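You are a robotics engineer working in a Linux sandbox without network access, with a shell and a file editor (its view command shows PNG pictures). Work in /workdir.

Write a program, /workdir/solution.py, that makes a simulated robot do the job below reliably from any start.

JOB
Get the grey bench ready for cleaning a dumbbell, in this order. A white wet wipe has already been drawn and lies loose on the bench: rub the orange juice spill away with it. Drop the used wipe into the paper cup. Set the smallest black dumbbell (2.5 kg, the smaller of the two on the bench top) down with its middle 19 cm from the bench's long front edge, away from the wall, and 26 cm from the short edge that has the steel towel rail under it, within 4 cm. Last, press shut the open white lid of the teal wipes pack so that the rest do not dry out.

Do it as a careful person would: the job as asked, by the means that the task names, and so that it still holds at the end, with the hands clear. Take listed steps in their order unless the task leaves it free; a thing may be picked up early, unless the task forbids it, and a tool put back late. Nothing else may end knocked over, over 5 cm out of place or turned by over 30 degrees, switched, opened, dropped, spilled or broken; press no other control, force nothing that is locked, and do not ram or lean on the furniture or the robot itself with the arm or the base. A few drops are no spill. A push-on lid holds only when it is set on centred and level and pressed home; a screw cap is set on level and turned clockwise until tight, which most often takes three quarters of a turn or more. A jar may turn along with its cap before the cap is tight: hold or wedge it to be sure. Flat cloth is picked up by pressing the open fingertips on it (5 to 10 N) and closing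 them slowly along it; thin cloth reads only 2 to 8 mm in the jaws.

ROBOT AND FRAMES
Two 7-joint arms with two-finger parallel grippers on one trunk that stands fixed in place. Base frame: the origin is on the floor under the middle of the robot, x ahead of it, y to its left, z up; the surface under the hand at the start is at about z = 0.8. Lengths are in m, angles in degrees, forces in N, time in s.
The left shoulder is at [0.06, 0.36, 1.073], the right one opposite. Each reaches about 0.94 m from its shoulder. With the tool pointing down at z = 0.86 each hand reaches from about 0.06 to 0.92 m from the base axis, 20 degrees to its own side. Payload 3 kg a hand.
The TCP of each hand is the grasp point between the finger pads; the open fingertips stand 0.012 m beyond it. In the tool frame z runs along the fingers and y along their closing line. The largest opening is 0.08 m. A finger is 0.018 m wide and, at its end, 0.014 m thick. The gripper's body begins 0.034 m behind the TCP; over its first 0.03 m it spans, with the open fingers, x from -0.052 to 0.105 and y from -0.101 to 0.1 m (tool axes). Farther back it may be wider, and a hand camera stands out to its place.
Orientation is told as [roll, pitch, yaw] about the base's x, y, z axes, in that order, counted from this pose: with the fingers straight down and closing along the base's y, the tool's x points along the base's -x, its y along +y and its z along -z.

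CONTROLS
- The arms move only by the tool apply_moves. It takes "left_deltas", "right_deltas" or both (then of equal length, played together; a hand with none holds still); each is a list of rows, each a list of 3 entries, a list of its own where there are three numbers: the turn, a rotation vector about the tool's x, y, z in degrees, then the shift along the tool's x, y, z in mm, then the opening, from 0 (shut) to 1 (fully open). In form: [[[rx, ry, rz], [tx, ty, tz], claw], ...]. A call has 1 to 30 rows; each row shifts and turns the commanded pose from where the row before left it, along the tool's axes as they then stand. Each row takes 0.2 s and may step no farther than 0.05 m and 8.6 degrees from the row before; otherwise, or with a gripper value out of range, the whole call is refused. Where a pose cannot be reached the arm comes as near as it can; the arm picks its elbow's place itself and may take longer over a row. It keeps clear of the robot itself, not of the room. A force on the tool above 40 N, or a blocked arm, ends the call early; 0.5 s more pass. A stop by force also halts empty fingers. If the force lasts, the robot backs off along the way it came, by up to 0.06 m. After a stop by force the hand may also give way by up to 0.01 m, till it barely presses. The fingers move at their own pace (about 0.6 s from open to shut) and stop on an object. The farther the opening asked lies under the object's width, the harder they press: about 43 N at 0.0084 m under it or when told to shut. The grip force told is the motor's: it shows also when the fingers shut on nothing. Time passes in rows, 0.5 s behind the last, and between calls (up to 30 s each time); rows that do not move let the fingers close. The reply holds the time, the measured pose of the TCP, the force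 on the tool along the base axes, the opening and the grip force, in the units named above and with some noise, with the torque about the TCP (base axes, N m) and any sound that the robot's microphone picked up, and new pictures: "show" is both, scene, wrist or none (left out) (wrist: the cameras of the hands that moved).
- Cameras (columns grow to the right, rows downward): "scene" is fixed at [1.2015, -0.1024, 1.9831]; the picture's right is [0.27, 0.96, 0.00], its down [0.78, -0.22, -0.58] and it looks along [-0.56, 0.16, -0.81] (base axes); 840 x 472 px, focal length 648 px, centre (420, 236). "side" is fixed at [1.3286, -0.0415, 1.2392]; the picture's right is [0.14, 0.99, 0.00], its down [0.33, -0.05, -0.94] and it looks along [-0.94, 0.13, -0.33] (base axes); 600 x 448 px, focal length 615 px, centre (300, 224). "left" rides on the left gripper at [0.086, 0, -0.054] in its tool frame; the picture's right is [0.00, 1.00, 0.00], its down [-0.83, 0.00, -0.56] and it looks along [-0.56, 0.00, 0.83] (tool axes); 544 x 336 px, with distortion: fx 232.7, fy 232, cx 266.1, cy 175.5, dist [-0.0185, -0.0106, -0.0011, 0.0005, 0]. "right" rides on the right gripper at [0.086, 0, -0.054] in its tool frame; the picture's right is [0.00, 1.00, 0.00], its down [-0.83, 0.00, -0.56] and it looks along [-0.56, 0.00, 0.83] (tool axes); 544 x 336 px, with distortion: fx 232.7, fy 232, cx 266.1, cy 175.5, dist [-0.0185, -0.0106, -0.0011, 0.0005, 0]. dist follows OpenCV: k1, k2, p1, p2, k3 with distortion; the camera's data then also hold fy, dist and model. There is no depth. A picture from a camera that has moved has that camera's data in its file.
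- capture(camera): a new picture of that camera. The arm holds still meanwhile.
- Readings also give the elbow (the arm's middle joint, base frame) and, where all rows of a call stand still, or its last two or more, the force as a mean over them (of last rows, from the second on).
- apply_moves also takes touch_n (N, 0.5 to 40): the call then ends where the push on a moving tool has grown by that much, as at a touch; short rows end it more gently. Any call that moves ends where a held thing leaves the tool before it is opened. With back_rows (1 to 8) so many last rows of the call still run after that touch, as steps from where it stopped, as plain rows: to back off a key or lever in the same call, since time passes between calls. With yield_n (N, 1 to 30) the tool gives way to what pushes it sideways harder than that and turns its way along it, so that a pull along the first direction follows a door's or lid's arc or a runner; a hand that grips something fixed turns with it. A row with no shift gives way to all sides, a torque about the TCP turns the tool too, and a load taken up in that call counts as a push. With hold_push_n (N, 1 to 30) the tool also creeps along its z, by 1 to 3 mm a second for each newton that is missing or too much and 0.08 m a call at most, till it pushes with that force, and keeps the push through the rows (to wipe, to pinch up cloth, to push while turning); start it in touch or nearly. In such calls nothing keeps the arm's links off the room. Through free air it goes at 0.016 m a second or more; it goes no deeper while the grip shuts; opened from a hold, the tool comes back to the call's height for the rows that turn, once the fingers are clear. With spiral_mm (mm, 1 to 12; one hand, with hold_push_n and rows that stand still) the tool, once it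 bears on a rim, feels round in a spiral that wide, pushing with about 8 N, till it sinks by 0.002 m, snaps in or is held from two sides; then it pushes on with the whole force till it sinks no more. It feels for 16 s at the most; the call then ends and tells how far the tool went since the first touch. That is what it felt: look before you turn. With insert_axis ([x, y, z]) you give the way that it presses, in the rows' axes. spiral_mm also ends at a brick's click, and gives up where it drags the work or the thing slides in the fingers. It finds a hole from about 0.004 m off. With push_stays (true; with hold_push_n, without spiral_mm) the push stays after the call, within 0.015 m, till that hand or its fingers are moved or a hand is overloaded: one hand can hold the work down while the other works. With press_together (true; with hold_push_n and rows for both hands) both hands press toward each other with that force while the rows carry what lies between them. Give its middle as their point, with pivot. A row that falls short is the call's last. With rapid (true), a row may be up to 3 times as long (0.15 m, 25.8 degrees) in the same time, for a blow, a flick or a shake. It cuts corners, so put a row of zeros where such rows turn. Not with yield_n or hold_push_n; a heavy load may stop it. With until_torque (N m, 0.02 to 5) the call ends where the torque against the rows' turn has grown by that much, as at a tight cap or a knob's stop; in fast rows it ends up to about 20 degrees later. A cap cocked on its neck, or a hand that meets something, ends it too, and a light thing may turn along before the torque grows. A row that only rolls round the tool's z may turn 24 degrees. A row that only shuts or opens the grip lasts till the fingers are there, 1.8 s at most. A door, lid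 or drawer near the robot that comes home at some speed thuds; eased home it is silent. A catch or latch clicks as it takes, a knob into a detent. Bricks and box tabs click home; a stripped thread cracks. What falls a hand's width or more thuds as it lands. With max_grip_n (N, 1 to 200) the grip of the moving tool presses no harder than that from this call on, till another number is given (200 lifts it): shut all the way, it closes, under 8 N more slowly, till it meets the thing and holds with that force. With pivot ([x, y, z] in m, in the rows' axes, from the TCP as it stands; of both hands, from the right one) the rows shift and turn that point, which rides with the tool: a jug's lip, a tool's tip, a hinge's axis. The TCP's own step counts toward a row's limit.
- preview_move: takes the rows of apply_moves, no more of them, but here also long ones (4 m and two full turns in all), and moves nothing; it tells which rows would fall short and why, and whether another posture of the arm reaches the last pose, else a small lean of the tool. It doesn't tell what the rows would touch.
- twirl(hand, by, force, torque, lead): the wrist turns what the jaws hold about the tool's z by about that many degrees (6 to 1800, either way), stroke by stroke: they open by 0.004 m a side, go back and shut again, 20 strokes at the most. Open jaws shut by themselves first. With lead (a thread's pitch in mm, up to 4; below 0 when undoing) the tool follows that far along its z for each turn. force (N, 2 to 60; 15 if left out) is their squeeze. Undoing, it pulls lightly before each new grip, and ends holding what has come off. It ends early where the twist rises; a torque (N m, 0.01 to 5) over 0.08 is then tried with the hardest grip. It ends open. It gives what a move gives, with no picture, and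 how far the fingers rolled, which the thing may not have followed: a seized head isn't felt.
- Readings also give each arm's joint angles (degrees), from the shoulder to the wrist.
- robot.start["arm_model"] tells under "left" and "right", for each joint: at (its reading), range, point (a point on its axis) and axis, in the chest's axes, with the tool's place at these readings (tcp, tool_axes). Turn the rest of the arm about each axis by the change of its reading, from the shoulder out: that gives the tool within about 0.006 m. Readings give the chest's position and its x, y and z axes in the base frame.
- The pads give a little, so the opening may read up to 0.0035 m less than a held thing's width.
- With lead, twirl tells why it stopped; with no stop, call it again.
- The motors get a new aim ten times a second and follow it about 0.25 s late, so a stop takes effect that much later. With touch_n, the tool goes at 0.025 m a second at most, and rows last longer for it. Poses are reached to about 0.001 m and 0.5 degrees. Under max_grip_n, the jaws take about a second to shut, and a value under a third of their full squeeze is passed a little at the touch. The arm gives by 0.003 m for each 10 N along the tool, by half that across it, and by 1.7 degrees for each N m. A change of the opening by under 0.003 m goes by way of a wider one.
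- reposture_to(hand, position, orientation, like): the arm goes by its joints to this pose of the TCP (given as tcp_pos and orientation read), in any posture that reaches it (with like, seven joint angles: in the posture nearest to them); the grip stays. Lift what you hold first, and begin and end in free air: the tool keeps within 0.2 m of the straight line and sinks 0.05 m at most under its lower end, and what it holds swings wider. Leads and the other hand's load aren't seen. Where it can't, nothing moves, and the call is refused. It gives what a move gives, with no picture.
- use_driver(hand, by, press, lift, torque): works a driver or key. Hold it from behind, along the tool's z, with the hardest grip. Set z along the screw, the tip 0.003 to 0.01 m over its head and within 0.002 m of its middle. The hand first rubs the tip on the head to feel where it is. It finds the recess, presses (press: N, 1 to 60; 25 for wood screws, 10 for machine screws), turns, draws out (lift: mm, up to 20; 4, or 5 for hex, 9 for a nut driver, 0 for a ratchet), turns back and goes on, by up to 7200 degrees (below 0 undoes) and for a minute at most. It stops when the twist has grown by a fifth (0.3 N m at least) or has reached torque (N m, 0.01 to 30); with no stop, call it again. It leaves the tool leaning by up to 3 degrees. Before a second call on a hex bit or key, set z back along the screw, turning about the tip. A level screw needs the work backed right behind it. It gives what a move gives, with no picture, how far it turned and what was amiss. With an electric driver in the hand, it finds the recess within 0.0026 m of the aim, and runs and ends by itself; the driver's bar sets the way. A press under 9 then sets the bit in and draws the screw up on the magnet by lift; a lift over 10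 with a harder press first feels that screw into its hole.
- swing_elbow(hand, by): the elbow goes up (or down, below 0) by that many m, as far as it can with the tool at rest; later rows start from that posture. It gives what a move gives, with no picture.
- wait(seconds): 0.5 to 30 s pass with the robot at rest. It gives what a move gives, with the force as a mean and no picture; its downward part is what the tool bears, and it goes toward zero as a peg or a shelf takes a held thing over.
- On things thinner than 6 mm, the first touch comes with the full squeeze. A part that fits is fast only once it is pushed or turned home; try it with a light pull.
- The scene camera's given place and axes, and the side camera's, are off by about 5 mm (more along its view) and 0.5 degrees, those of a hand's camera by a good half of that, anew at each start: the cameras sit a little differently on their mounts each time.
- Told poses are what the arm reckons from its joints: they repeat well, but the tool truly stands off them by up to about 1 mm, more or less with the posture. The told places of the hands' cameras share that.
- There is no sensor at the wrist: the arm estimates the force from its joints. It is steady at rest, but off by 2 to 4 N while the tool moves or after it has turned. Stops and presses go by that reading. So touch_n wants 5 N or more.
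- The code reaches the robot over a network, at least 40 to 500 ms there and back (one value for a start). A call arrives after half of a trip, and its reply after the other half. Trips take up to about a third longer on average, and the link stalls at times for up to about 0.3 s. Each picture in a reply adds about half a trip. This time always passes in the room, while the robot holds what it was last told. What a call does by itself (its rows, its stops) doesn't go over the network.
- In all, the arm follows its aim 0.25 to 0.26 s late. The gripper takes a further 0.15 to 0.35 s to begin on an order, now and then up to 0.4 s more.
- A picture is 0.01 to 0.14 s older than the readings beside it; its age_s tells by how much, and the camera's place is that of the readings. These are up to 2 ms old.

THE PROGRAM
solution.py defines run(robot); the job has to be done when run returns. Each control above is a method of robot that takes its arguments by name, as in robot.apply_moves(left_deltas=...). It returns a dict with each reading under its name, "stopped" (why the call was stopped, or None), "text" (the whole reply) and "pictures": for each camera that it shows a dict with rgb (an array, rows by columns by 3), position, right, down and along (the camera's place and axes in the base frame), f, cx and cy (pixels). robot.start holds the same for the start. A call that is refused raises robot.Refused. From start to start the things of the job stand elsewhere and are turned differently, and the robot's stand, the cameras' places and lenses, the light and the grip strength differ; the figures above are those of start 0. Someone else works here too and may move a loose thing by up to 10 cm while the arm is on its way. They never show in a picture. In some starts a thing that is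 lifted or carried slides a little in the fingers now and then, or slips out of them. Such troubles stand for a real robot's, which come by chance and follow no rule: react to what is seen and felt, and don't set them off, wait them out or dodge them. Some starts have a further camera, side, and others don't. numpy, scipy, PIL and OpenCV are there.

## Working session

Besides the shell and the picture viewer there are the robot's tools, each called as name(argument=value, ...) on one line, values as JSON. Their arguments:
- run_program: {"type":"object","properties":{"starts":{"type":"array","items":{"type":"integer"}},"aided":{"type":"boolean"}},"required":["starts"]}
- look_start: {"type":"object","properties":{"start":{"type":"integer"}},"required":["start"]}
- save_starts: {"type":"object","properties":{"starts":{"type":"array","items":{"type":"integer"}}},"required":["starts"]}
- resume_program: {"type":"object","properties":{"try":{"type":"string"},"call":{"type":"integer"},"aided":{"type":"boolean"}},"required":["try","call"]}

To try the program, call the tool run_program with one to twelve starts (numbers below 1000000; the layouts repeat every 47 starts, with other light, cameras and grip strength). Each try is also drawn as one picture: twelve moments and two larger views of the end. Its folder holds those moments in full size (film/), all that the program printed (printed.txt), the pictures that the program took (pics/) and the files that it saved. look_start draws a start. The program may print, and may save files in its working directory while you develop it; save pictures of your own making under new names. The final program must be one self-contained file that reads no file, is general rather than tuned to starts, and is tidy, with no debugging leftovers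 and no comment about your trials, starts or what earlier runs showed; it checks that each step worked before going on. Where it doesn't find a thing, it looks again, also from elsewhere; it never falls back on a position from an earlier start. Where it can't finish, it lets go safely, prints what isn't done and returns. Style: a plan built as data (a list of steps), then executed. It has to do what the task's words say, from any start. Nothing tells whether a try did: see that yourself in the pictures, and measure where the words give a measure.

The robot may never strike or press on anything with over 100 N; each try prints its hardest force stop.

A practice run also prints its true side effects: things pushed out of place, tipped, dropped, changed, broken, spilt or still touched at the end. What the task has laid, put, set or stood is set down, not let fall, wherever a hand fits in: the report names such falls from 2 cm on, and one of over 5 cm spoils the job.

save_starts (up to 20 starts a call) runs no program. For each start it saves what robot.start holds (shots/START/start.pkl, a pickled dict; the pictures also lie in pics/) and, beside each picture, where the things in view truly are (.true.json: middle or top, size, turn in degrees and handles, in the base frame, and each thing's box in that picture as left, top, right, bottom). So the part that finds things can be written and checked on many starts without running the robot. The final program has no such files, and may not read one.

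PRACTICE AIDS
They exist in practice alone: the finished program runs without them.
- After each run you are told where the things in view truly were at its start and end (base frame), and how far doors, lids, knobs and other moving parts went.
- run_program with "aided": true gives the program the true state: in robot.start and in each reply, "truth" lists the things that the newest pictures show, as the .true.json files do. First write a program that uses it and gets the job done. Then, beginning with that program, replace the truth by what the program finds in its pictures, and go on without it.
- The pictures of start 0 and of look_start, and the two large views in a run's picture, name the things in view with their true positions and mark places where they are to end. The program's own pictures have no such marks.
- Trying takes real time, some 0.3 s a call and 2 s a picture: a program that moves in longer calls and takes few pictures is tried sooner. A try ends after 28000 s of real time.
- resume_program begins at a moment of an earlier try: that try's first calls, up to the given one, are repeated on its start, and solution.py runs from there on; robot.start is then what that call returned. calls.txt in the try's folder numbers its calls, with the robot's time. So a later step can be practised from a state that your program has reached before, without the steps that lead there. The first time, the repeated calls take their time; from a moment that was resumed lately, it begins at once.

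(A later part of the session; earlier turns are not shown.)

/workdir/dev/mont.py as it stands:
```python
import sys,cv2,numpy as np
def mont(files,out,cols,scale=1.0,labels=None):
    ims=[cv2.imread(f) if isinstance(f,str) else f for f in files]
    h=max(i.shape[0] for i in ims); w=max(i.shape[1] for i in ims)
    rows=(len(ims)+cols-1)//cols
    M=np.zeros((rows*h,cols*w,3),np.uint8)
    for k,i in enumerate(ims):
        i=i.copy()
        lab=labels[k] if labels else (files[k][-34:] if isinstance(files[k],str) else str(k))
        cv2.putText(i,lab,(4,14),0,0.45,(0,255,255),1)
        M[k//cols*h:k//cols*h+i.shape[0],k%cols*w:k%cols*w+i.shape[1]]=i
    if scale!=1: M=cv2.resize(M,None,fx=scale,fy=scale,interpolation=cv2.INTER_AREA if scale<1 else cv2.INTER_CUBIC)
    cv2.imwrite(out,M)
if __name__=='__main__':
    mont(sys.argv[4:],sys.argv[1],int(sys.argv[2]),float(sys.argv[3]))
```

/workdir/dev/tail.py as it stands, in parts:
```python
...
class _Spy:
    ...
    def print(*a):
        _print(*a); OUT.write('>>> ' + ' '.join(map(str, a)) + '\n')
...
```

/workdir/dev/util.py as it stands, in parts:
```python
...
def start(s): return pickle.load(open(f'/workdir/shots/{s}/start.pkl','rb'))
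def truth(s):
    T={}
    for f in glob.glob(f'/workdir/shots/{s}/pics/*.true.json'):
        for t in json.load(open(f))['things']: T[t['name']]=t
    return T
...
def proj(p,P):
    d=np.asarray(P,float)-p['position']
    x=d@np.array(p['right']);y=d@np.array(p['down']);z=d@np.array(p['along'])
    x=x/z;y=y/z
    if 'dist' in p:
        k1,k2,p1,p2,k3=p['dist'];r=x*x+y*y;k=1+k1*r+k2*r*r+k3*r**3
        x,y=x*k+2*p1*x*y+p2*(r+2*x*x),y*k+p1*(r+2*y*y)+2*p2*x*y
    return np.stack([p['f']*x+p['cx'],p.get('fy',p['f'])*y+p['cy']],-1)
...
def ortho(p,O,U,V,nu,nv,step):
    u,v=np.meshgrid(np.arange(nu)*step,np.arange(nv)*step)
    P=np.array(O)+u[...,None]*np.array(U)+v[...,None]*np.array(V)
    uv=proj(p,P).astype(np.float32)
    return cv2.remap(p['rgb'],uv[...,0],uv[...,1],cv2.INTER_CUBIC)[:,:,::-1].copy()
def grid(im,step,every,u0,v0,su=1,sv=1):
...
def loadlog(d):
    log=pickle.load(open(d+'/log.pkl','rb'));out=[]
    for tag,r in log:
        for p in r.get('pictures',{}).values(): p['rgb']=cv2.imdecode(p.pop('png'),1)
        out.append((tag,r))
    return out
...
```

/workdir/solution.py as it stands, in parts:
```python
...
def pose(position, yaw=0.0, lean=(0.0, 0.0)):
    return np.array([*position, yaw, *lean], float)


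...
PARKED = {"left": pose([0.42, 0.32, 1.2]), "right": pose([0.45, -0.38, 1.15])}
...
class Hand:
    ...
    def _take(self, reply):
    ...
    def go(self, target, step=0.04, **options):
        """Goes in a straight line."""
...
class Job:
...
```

View /workdir/runs/010_start55/film.png

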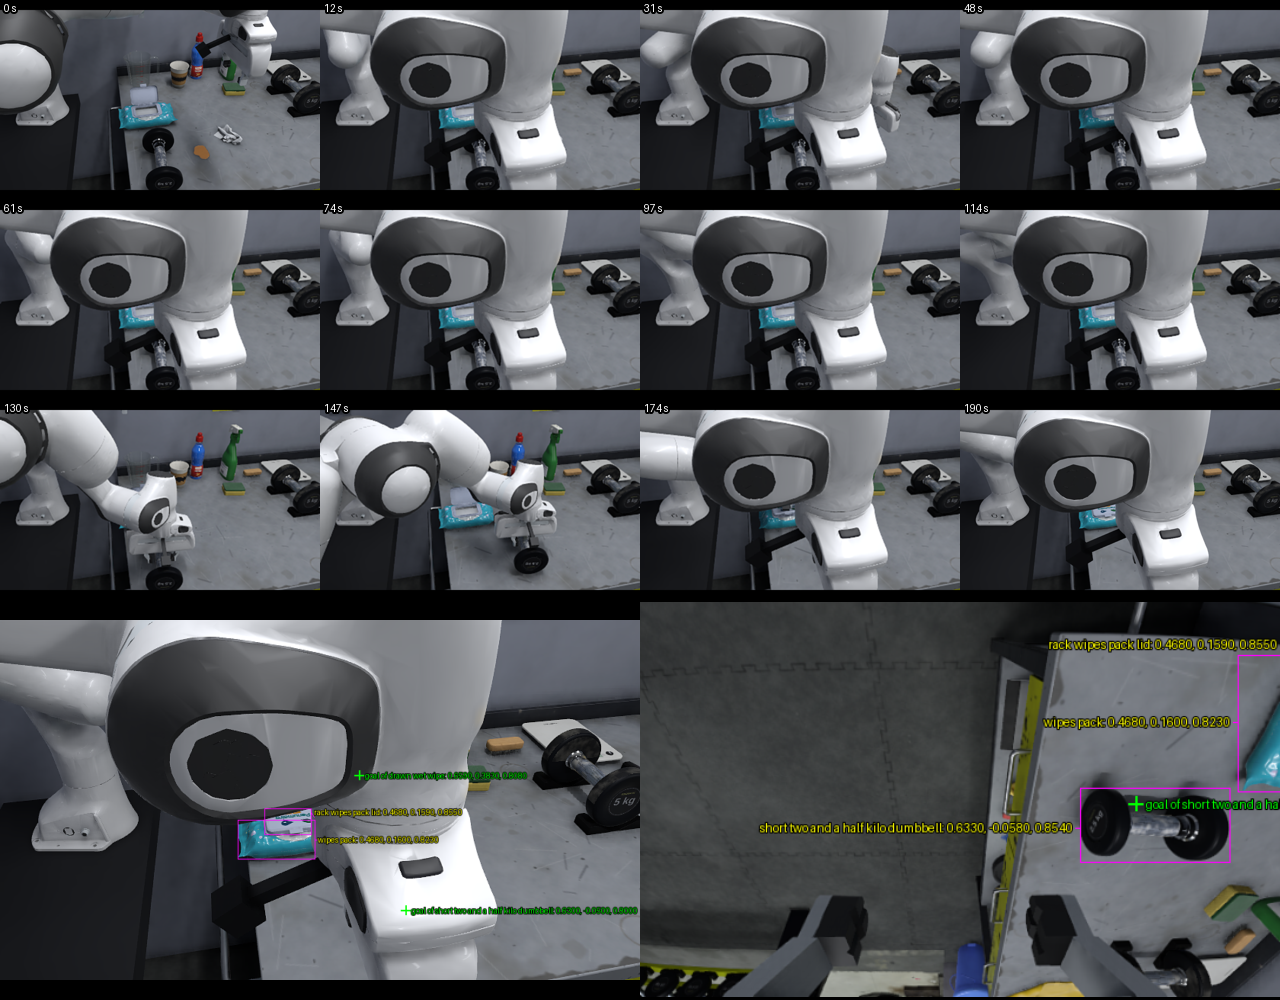

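```bash
cd /workdir; python3 - <<'E'
import sys; sys.path.insert(0,'dev')
from util import *
st=start(0); m=st['arm_model']
print(m.keys() if isinstance(m,dict) else m); print(json.dumps(m['left'],default=lambda a:np.round(a,3).tolist())[:1500])
for d in sorted(glob.glob('runs/010_*'))[:8]:
    log=loadlog(d); print(d)
    if d[-2:] not in ('55','t7','t2'): continue
    for c,r in log:
        if 'left' in r['pictures']:
            print('  ',c,np.array(r['left_tcp_pos']).round(2),np.array(r['left_orientation']).round(0),np.array(r['left_joint angles']).round(0),np.array(r['left_elbow']).round(2))
E
grep -n "spot cup" runs/010_*/trace.txt | cut -c1-130
```

```text
dict_keys(['left', 'right'])
{"at": [-0.53, -18.65, 5.04, 126.08, 1.64, 72.55, 3.72], "range": [[-164.0, 164.0], [-99.0, 99.0], [-164.0, 164.0], [6.0, 174.0], [-164.0, 164.0], [-33.0, 179.0], [-209.0, 119.0]], "point": [[0.06, 0.36, 0.0], [0.06, 0.36, 0.0], [-0.041, 0.3591, 0.2994], [0.0369, 0.3525, 0.3257], [0.4269, 0.3246, 0.2889], [0.4269, 0.3246, 0.2889], [0.5147, 0.3189, 0.1818]], "axis": [[0.0, 0.0, -1.0], [-0.0092, 1.0, 0.0], [0.3198, 0.0029, -0.9475], [0.0741, 0.9969, 0.0281], [-0.9517, 0.0623, 0.3006], [0.0656, 0.9979, 0.0008], [0.0007, -0.0009, 1.0]], "slides": [false, false, false, false, false, false, false], "tcp": [0.5146, 0.319, 0.0818], "tool_axes": [[-1.0, 0.0007, 0.0007], [0.0007, 1.0, 0.0009], [-0.0007, 0.0009, -1.0]]}
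runs/010_start13
runs/010_start2
   8 [0.6  0.3  1.17] [0. 0. 0.] [  5.  -3.   2. 108.  -0.  76.   6.] [0.12 0.35 1.39]
   10 [0.48 0.3  1.18] [ 0. 24.  0.] [  5.  -9.   2. 111.   3. 102.   7.] [0.09 0.36 1.4 ]
   14 [0.68 0.01 1.  ] [ 0. 10.  0.] [22. 42. 10. 66. -2. 82. 30.] [0.31 0.25 1.26]
   17 [0.65 0.   0.89] [ 0. -0. -0.] [24. 37.  8. 94. -6. 50. 35.] [0.29 0.24 1.28]
   25 [ 0.6  -0.05  0.99] [ 0. 10.  0.] [27. 34. 12. 81. -1. 74. 38.] [0.27 0.23 1.29]
   34 [ 0.6  -0.07  0.99] [  0.  10. -10.] [28. 36. 12. 77. -3. 77. 30.] [0.27 0.23 1.28]
   43 [ 0.6  -0.07  0.99] [  0.  10. -10.] [28. 36. 12. 78. -2. 76. 29.] [0.27 0.23 1.28]
   47 [0.65 0.25 1.12] [  0.   0. -10.] [  8.   7.   3. 103.  -0.  70.   1.] [0.18 0.34 1.38]
   50 [0.61 0.26 0.98] [  0.   0. -10.] [  8.   8.   3. 123.  -1.  50.   1.] [0.18 0.34 1.37]
   57 [0.67 0.25 1.09] [ -0.  18. -10.] [ 8. 24.  3. 80. -1. 94.  1.] [0.26 0.33 1.33]
   90 [0.39 0.13 1.06] [  0.   0. -90.] [ 33. -24.   2. 146.   1.  58. -56.] [0.01 0.39 1.4 ]
   93 [0.39 0.12 0.98] [  0.   0. -90.] [ 33. -16.   3. 151.   1.  44. -55.] [0.05 0.36 1.4 ]
   101 [0.39 0.09 1.04] [  0.  10. -90.] [ 33. -15.   8. 139.  -6.  63. -46.] [0.05 0.35 1.4 ]
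runs/010_start55
   8 [0.6  0.3  1.17] [-0.  0. -0.] [  2.  -4.   4. 108.   0.  76.   6.] [0.12 0.35 1.39]
   10 [0.48 0.3  1.18] [ 0. 24.  0.] [  2.  -9.   4. 111.   3. 102.   6.] [0.09 0.35 1.4 ]
   14 [0.74 0.   1.02] [ 0.  0. 20.] [23. 48.  9. 55. -7. 78. 50.] [0.32 0.24 1.23]
   17 [0.75 0.   0.89] [ 0.  0. 20.] [23. 55.  8. 61. -7. 64. 50.] [0.34 0.23 1.19]
   25 [ 0.7  -0.03  0.99] [ 0. 10. 20.] [23. 48. 11. 57. -1. 82. 51.] [0.32 0.23 1.22]
   35 [ 0.55 -0.04  0.99] [  0.  10. 170.] [  -6.   23.   49.  111.  -31.   48. -130.] [0.24 0.32 1.34]
   39 [0.62 0.39 1.12] [  0.   0. 170.] [ -41.    1.   38.  111.   -0.   68. -193.] [0.15 0.37 1.39]
   42 [0.66 0.38 0.98] [ -8.   6. 170.] [ -39.   16.   40.  118.  -24.   45. -175.] [0.21 0.41 1.36]
   45 [0.52 0.24 1.12] [  0.   0. 170.] [ -32.  -19.   43.  127.   14.   68. -186.] [0.05 0.29 1.39]
   58 [0.6  0.3  1.17] [ 0. -0.  0.] [-83. -26.  76. 107.  26.  81. -13.] [0.12 0.23 1.36]
   60 [0.48 0.3  1.18] [ 0. 24.  0.] [-73. -28.  65. 110.  20. 107. -14.] [0.1  0.22 1.37]
   64 [0.7  0.39 1.12] [-0. -0.  0.] [-128.  -33.  109.   90.   31.   80.  -21.] [0.24 0.25 1.32]
   67 [0.66 0.38 0.98] [10. -0. -0.] [-115.  -37.  108.  113.   30.   57.  -20.] [0.22 0.2  1.31]
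   75 [0.71 0.36 1.1 ] [  0.  18. -20.] [-143.  -45.  121.   66.   27.  102.  -36.] [0.3  0.26 1.27]
   106 [0.47 0.19 1.04] [-0. 10. 80.] [-65. -60.  68. 136.  62.  88.  56.] [0.02 0.09 1.26]
   109 [0.47 0.15 0.98] [-0. -0. 80.] [-62. -68.  79. 136.  66.  81.  61.] [-0.    0.07  1.21]
   117 [0.47 0.19 1.04] [-0. 10. 80.] [-64. -58.  68. 136.  62.  86.  56.] [0.02 0.1  1.27]
runs/010_start59
runs/010_start6
runs/010_start62
runs/010_start66
runs/010_start7
   8 [0.6  0.3  1.17] [-0.  0.  0.] [  2.  -4.   4. 108.   0.  75.   6.] [0.12 0.35 1.39]
   10 [0.48 0.3  1.18] [ 0. 24.  0.] [  2.  -9.   4. 111.   3. 102.   6.] [0.09 0.35 1.4 ]
   14 [0.75 0.01 1.02] [ 0. -0. 20.] [22. 48.  9. 55. -7. 78. 50.] [0.32 0.24 1.23]
   17 [0.75 0.01 0.89] [ 0. -0. 20.] [23. 55.  8. 61. -7. 64. 50.] [0.34 0.23 1.19]
   25 [ 0.7  -0.02  0.99] [-0. 10. 20.] [23. 49. 11. 56. -1. 82. 51.] [0.32 0.23 1.22]
   34 [ 0.67 -0.05  1.01] [ 0. -0. -0.] [27. 38. 10. 73. -7. 69. 37.] [0.28 0.23 1.27]
   38 [0.79 0.38 1.12] [ 0.  0. 60.] [ 3. 37. -7. 58.  4. 85. 56.] [0.31 0.36 1.28]
   42 [0.77 0.35 0.98] [ 10. -17.  58.] [ 15.  36. -12.  82. -14.  65.  71.] [0.31 0.31 1.28]
   50 [0.78 0.29 1.09] [  0.  18. -80.] [  6.  41.   8.  56. -22.  91. -67.] [0.32 0.32 1.26]
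   87 [0.46 0.19 1.04] [ 0. 10. 80.] [-12. -21.  31. 142.  24.  57.  83.] [0.02 0.31 1.39]
   90 [0.46 0.15 0.98] [-0. -0. 80.] [-14. -13.  42. 144.  12.  46.  99.] [0.06 0.3  1.4 ]
   98 [0.46 0.19 1.04] [ 0. 10. 80.] [-10. -20.  28. 142.  23.  57.  83.] [0.03 0.31 1.4 ]
runs/010_start13/trace.txt:11:   spot cup [0.824 0.133] score=[0.856 0.482] err=[ 0.002 -0.   ]
runs/010_start13/trace.txt:52:   spot cup [0.82 0.13] score=[1.    0.442] err=[-0.002 -0.003]
runs/010_start13/trace.txt:56:   spot cup [0.821 0.129] score=[0.887 0.547] err=[-0.001 -0.004]
runs/010_start13/trace.txt:63:   spot cup [0.821 0.131] score=[1.    0.393] err=[-0.    -0.003]
runs/010_start13/trace.txt:94:   spot cup [0.823 0.134] score=[0.875 0.438] err=[ 0.002 -0.   ]
runs/010_start2/trace.txt:11:   spot cup [0.608 0.258] score=[0.922 0.492] err=[-0.002 -0.004]
runs/010_start2/trace.txt:60:   spot cup [0.609 0.26 ] score=[0.949 0.436] err=[-0.001 -0.002]
runs/010_start2/trace.txt:64:   spot cup [0.607 0.258] score=[0.819 0.498] err=[-0.003 -0.004]
runs/010_start2/trace.txt:71:   spot cup [0.61  0.261] score=[0.973 0.529] err=[-0.    -0.001]
runs/010_start55/trace.txt:11:   spot cup [0.661 0.384] score=[0.983 0.436] err=[0.001 0.   ]
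runs/010_start55/trace.txt:51:   spot cup [0.663 0.382] score=[1.    0.554] err=[ 0.003 -0.002]
runs/010_start55/trace.txt:55:   spot cup [0.564 0.23 ] score=[0.685 0.66 ] err=[-0.096 -0.154]
runs/010_start55/trace.txt:59:   spot cup [0.664 0.38 ] score=[0.729 0.624] err=[ 0.004 -0.004]
runs/010_start55/trace.txt:76:   spot cup [0.662 0.385] score=[1.003 0.453] err=[0.002 0.001]
runs/010_start55/trace.txt:83:   spot cup [0.658 0.381] score=[0.992 0.512] err=[-0.002 -0.003]
runs/010_start55/trace.txt:87:   spot cup [0.657 0.379] score=[0.829 0.496] err=[-0.003 -0.005]
runs/010_start55/trace.txt:95:   spot cup [0.657 0.381] score=[0.983 0.555] err=[-0.002 -0.002]
runs/010_start59/trace.txt:11:   spot cup [0.632 0.163] score=[0.787 0.507] err=[ 0.001 -0.006]
runs/010_start59/trace.txt:51:   spot cup [0.631 0.17 ] score=[1.009 0.576] err=[-0.     0.001]
runs/010_start59/trace.txt:55:   spot cup [0.63  0.171] score=[0.823 0.563] err=[-0.001  0.002]
runs/010_start59/trace.txt:62:   spot cup [0.63 0.17] score=[1.   0.57] err=[-0.001  0.001]
runs/010_start59/trace.txt:100:   spot cup [0.63  0.165] score=[0.823 0.484] err=[-0.001 -0.004]
runs/010_start6/trace.txt:10:   spot cup [0.796 0.142] score=[0.984 0.597] err=[ 0.003 -0.005]
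runs/010_start6/trace.txt:49:   spot cup [0.791 0.148] score=[0.996 0.517] err=[-0.002  0.001]
runs/010_start6/trace.txt:53:   spot cup [0.794 0.147] score=[0.976 0.644] err=[0.001 0.   ]
runs/010_start6/trace.txt:60:   spot cup [0.79  0.148] score=[1.    0.269] err=[-0.003  0.001]
runs/010_start6/trace.txt:89:   spot cup [0.792 0.143] score=[0.953 0.532] err=[-0.001 -0.004]
runs/010_start62/trace.txt:11:   spot cup [0.829 0.151] score=[0.894 0.425] err=[ 0.004 -0.002]
runs/010_start62/trace.txt:52:   spot cup [0.823 0.152] score=[1.    0.451] err=[-0.002 -0.001]
runs/010_start62/trace.txt:56:   spot cup [0.823 0.151] score=[0.833 0.569] err=[-0.002 -0.002]
runs/010_start62/trace.txt:63:   spot cup [0.821 0.154] score=[1.    0.428] err=[-0.002 -0.001]
runs/010_start66/trace.txt:11:   spot cup [0.77  0.116] score=[0.987 0.467] err=[-0.    -0.008]
runs/010_start66/trace.txt:51:   spot cup [0.77  0.129] score=[0.991 0.659] err=[-0.     0.005]
runs/010_start66/trace.txt:55:   spot cup [0.773 0.126] score=[0.918 0.541] err=[0.003 0.002]
runs/010_start66/trace.txt:62:   spot cup [0.77  0.129] score=[1.    0.388] err=[-0.     0.005]
runs/010_start7/trace.txt:11:   spot cup [0.772 0.345] score=[0.974 0.487] err=[-0.002 -0.001]
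runs/010_start7/trace.txt:50:   spot cup [0.773 0.345] score=[1.    0.515] err=[-0.001 -0.001]
runs/010_start7/trace.txt:55:   spot cup [0.772 0.344] score=[0.943 0.63 ] err=[-0.002 -0.002]
runs/010_start7/trace.txt:63:   spot cup [0.776 0.344] score=[1.    0.545] err=[0.002 0.001]
```

```bash
cd /workdir; ls runs/010_start55/pics/000*; python3 dev/mont.py view/a.png 2 1.0 runs/010_start55/pics/000_scene.png shots/8/pics/000_scene.png shots/0/pics/000_side.png shots/1/pics/000_scene.png; python3 - <<'E'
import sys; sys.path.insert(0,'dev')
from util import *
for k in range(20):
    T=truth(k); b=T['cleaning bench top']['top']; print(k, b[:2], np.round(np.array(T['paper cup']['centre'][:2])-[b[0]-.7,b[1]-.38],3), end=' | ')
E
```

```text
runs/010_start55/pics/000_left.json
runs/010_start55/pics/000_left.png
runs/010_start55/pics/000_right.json
runs/010_start55/pics/000_right.png
runs/010_start55/pics/000_scene.json
runs/010_start55/pics/000_scene.png
runs/010_start55/pics/000_side.json
runs/010_start55/pics/000_side.png
0 [1.02, 0.19] [0.508 0.391] | 1 [1.07, 0.14] [0.242 0.546] | 2 [0.97, 0.14] [0.34  0.502] | 3 [1.07, 0.14] [0.328 0.56 ] | 4 [1.07, 0.14] [0.28  0.591] | 5 [1.02, 0.14] [0.392 0.513] | 6 [1.02, 0.19] [0.473 0.337] | 7 [1.07, 0.14] [0.404 0.586] | 8 [1.07, 0.14] [0.29  0.624] | 9 [1.02, 0.14] [0.508 0.347] | 10 [1.02, 0.14] [0.343 0.517] | 11 [1.07, 0.14] [0.343 0.448] | 12 [1.02, 0.19] [0.311 0.359] | 13 [0.97, 0.14] [0.552 0.373] | 14 [1.02, 0.14] [0.363 0.41 ] | 15 [1.02, 0.14] [0.505 0.393] | 16 [1.02, 0.14] [0.47  0.376] | 17 [1.07, 0.19] [0.321 0.509] | 18 [1.02, 0.24] [0.185 0.561] | 19 [1.02, 0.14] [0.45  0.364] | 
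```

View /workdir/view/a.png

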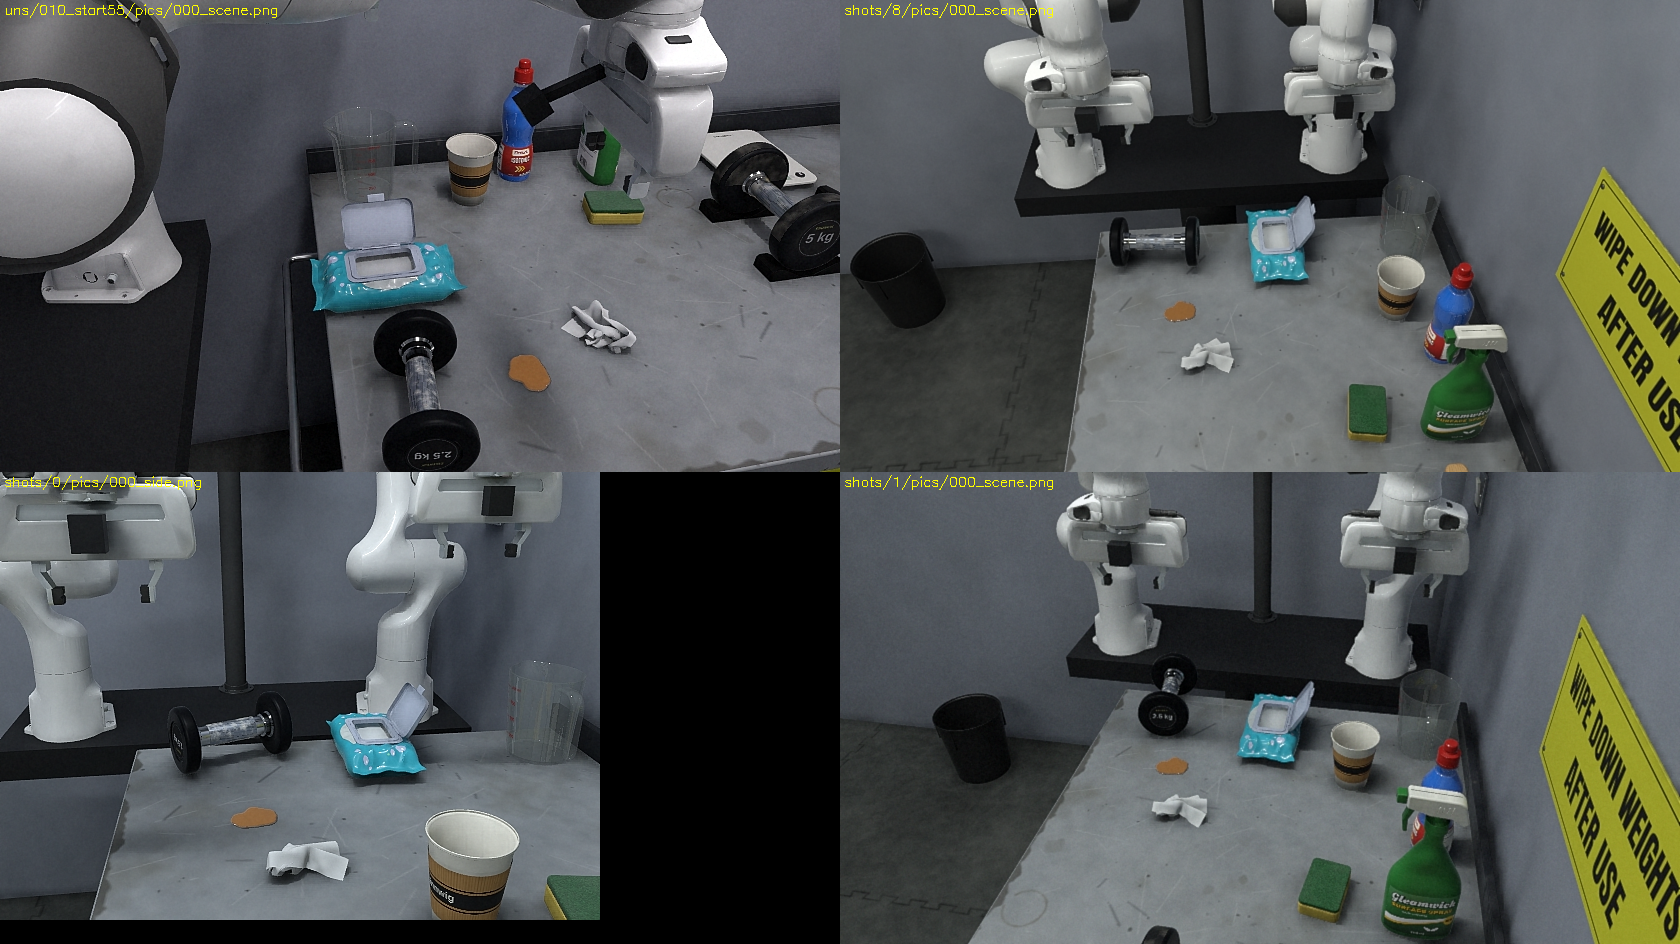

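```bash
cd /workdir; python3 - <<'E'
import sys; sys.path.insert(0,'dev')
from util import *
ims=[]
for k in range(20):
    st=start(k);T=truth(k);b=T['cleaning bench top']['top'];o=np.array([b[0]-.7,b[1]-.38,.8])
    for cam in ('scene','side'):
        if cam not in st['pictures']: continue
        p=st['pictures'][cam]
        c=o+[0,0.78,0.5]; uv=proj(p,c[None])[0]
        d=(c-p['position'])@np.array(p['along'])
        h,w=p['rgb'].shape[:2]
        if d>0 and 0<uv[0]<w and 0<uv[1]<h:
            im=ortho(p,o+[-0.5,0.78,0.8],[1,0,0],[0,0,-1],500,340,0.0025)
            im=grid(im,0.0025,0.1,-0.5,0.8,1,-1); cv2.putText(im,f'{k} {cam} {np.round(np.array(p["position"]),2)}',(30,25),0,.5,(0,255,0),1); ims.append(im)
print(len(ims))
ims=ims[:9]
while len(ims)%3: ims.append(ims[0]*0)
cv2.imwrite('view/a.png',np.vstack([np.hstack(ims[i:i+3]) for i in range(0,len(ims),3)]))
E
```

```text
16
```

View /workdir/view/a.png

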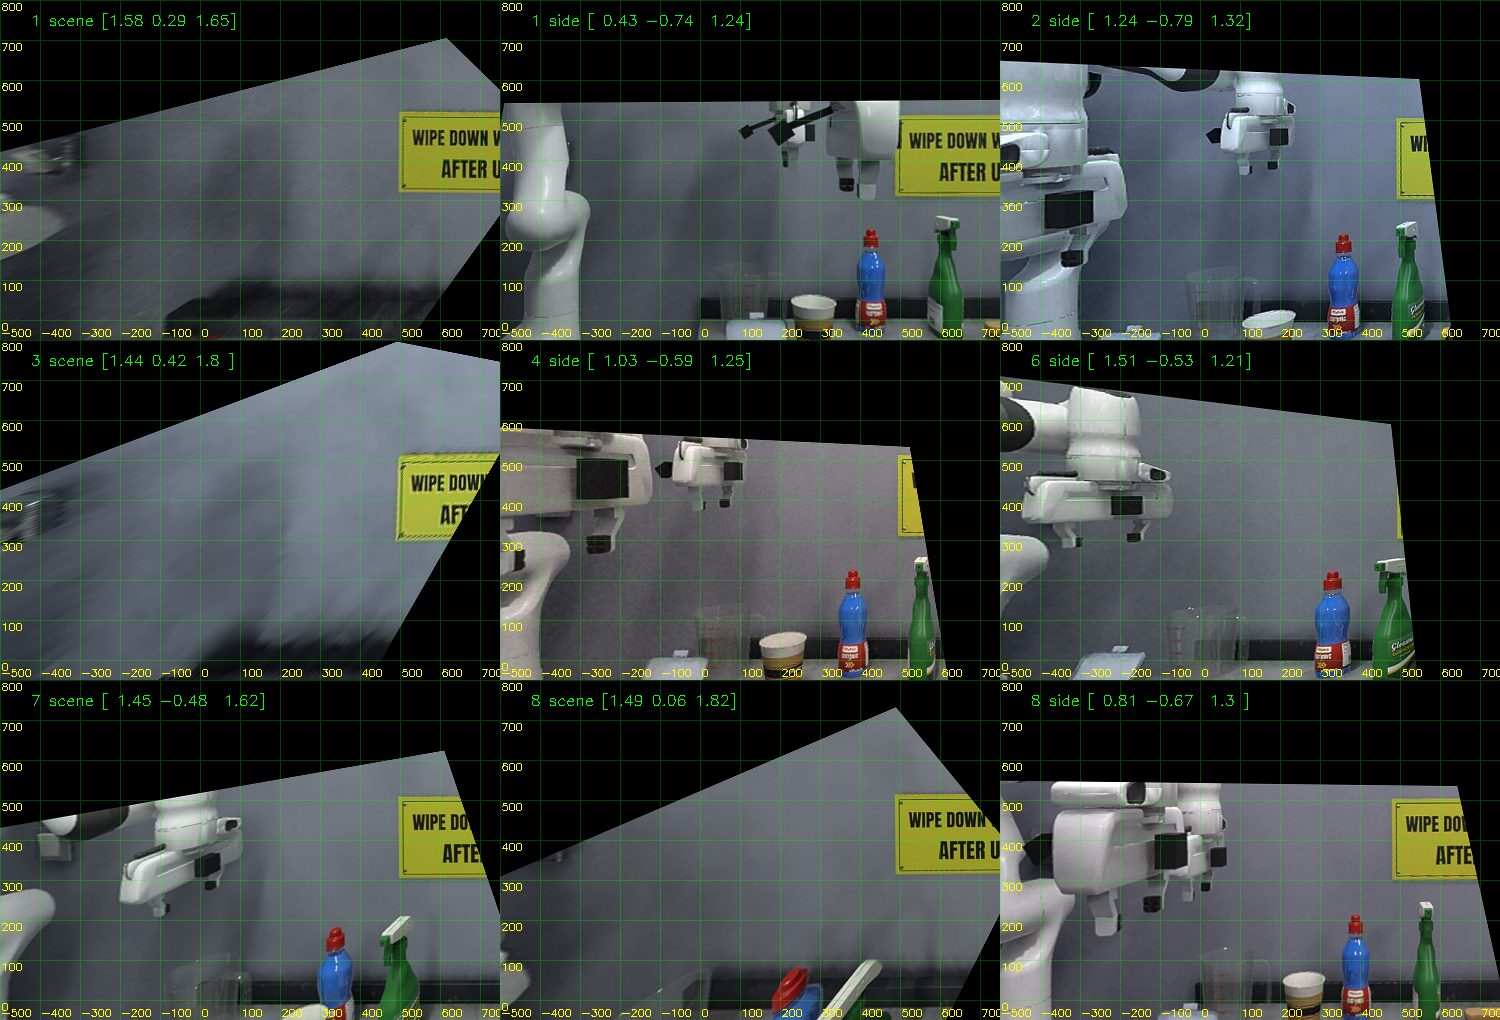

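```bash
cd /workdir; cat > dev/e6.py <<'E'
def run(robot):
    job = Job(robot); h = job.left
    h.claw = 0; h.aim[3] -= 360 * (h.aim[3] > 100)
    def say(t): print(t, np.round(h.aim, 2), np.round(h.readings["left_joint angles"]), np.round(h.readings["left_elbow"], 2))
    say("start")
    for yaw in (-150, -110, -60):
        h.go(pose(h.aim[:3], yaw)); say(yaw)
    r = robot.swing_elbow(hand="left", by=0.2); h._take(r); say("swung"); print(r["text"][:150])
    for p in (pose([0.62, 0.33, 1.12], -60), pose([0.62, 0.33, 1.12], -100), pose([0.62, 0.33, 1.12], 0), PARKED["left"], pose([0.47, 0.19, 1.04], 80), pose([0.47, 0.22, 0.9], 80), PARKED["left"], pose([0.7, 0.2, 1.0], 0), pose([0.55, -0.04, 1.0], -190),pose([0.62, 0.33, 1.12], -60), PARKED["left"],pose([0.7, 0.2, 1.0], 0)):
        h.go(p); say("go")
E
(cat dev/parts/[0-5]*.py; echo 'DEBUG={}'; cat dev/e6.py) > solution.py
```

```text
(no output)
```

resume_program(try="runs/010_start55", call=34)

```text
start 55: the program ran to its end; ended at 99 s after 16 calls; force stops 0; side effects: drawn wipe is still touched; picture: runs/011_start55/film.png
truly, at the start (base frame, m): drawn wet wipe middle [0.755, -0.006, 0.812], its own corners [[0.722, -0.017, 0.811], [0.765, -0.044, 0.804], [0.787, 0.042, 0.8], [0.703, 0.021, 0.8]], 25% lying open; paper cup middle [0.66, 0.384, 0.856], turned -116.0 degrees; short two and a half kilo dumbbell middle [0.474, -0.1, 0.854], turned 176.0 degrees; cleaning bench top top [1.07, 0.14, 0.8], turned -90.0 degrees; rack wipes pack lid middle [0.468, 0.22, 0.88], turned to 120.1 degrees (shut 0.0, open 150.0); measuring jug middle [0.49, 0.445, 0.872], turned 0.0 degrees; wet wipe middle [0.469, 0.16, 0.834], its own corners [[0.389, 0.178, 0.833], [0.389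, 0.142, 0.834], [0.549, 0.142, 0.834], [0.549, 0.178, 0.833]], 40% lying open; wipes pack middle [0.468, 0.16, 0.823], turned -90.0 degrees; sports drink bottle middle [0.77, 0.45, 0.917], turned 0.0 degrees
truly, at the end (base frame, m): drawn wet wipe middle [0.706, 0.201, 0.991], its own corners [[0.668, 0.203, 1.002], [0.712, 0.2, 0.973], [0.741, 0.215, 0.964], [0.678, 0.205, 0.975]], 8% lying open; paper cup middle [0.66, 0.384, 0.856], turned -116.0 degrees; short two and a half kilo dumbbell middle [0.474, -0.1, 0.854], turned 176.0 degrees; cleaning bench top top [1.07, 0.14, 0.8], turned -90.0 degrees; rack wipes pack lid middle [0.468, 0.23, 0.869], turned to 142.3 degrees (shut 0.0, open 150.0); sports drink bottle middle [0.77, 0.45, 0.917], turned 0.0 degrees; sponge middle [0.9, 0.28, 0.816]; wet wipe middle [0.469, 0.16, 0.834], its own corners [[0.389, 0.178, 0.833], [0.389, 0.142, 0.834], [0.549, 0.142, 0.834], [0.549, 0.178, 0.833]], 40% lying open; spray bottle trigger middle [0.93, 0.383, 1.025], turned to -0.0 degrees (shut 0.0, open 20.0); wipes pack middle [0.468, 0.16, 0.823], turned -90.0 degrees; surface spray bottle middle [0.93, 0.42, 0.935], turned 90.0 degrees; measuring jug middle [0.49, 0.445, 0.872], turned 0.0 degrees; left bench drawer middle [0.647, -0.07, 0.66], slid to 0.0 (shut 0.0, open 0.36); nail brush middle [1.06, 0.4, 0.817], turned 0.0 degrees
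truly, parts that move: rack wipes pack lid turns from 0 (shut) to 150 (open) degrees: 120.1 at the start, 120.1 to 142.3 on the way, 142.3 at the end; spray bottle trigger turns from 0 (shut) to 20 (open) degrees: -0 at the start, -0 to -0 on the way, -0 at the end; left bench drawer slides from 0 (shut) to 360 (open) mm: 0 at the start, 0 to 0 on the way, 0 at the end; middle bench drawer slides from 0 (shut) to 360 (open) mm: 0 at the start, 0 to 0 on the way, 0 at the end
start [ 5.500e-01 -4.000e-02  9.900e-01 -1.901e+02 -1.004e+01  1.790e+00] [  -6.   23.   49.  111.  -31.   48. -130.] [0.24 0.32 1.34]
-150 [ 5.5e-01 -4.0e-02  9.9e-01 -1.5e+02  0.0e+00  0.0e+00] [  0.  26.  44. 104. -21.  59. -98.] [0.25 0.3  1.33]
-110 [ 5.5e-01 -4.0e-02  9.9e-01 -1.1e+02  0.0e+00  0.0e+00] [  6.  24.  37. 104. -16.  57. -60.] [0.24 0.29 1.34]
-60 [ 5.5e-01 -4.0e-02  9.9e-01 -6.0e+01  0.0e+00  0.0e+00] [ 13.  22.  29. 104. -12.  57. -13.] [0.23 0.28 1.34]
swung [ 5.5e-01 -4.0e-02  9.9e-01 -6.0e+01  0.0e+00  0.0e+00] [ 13.  22.  29. 104. -12.  57. -13.] [0.23 0.28 1.34]
time: 64.4
left_tcp_pos: [0.5529, -0.0408, 0.9921]
left_orientation: [-0.2, 0.1, -59.9]
left_contact_force: [-1.9, 2.7, -0.8]
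left_torque: [0.02, -0.1
go [  0.62   0.33   1.12 -60.     0.     0.  ] [-12.   0.  15. 111.   0.  69. -57.] [0.14 0.36 1.39]
go [   0.62    0.33    1.12 -100.      0.      0.  ] [-11.   0.  14. 111.  -0.  69. -96.] [0.14 0.36 1.39]
go [0.62 0.33 1.12 0.   0.   0.  ] [-10.   0.  13. 111.   0.  69.   3.] [0.14 0.36 1.39]
go [0.42 0.32 1.2  0.   0.   0.  ] [-11. -37.  13. 133.   8.  83.  -1.] [-0.06  0.32  1.37]
go [ 0.47  0.19  1.04 80.    0.    0.  ] [-26. -23.  47. 140.  20.  58.  87.] [0.02 0.27 1.39]
go [ 0.47  0.22  0.9  80.    0.    0.  ] [-35.  -3.  54. 150.   5.  32.  95.] [0.12 0.32 1.39]
go [0.42 0.32 1.2  0.   0.   0.  ] [-15. -38.  16. 133.  10.  84.  -3.] [-0.06  0.31  1.37]
go [0.7 0.2 1.  0.  0.  0. ] [ -8.  25.  26.  98. -12.  60.  22.] [0.26 0.35 1.33]
go [ 5.5e-01 -4.0e-02  1.0e+00 -1.9e+02  0.0e+00  0.0e+00] [ -14.   34.   63.  103.  -34.   64. -129.] [0.28 0.34 1.31]
go [  0.62   0.33   1.12 -60.     0.     0.  ] [-46.   0.  49. 110.  -0.  69. -57.] [0.14 0.36 1.39]
go [0.42 0.32 1.2  0.   0.   0.  ] [-48. -48.  37. 131.  27.  91. -21.] [-0.03  0.18  1.33]
go [0.7 0.2 1.  0.  0.  0. ] [-118.  -38.  120.   96.   36.   68.   -7.] [0.23 0.19 1.3 ]
```

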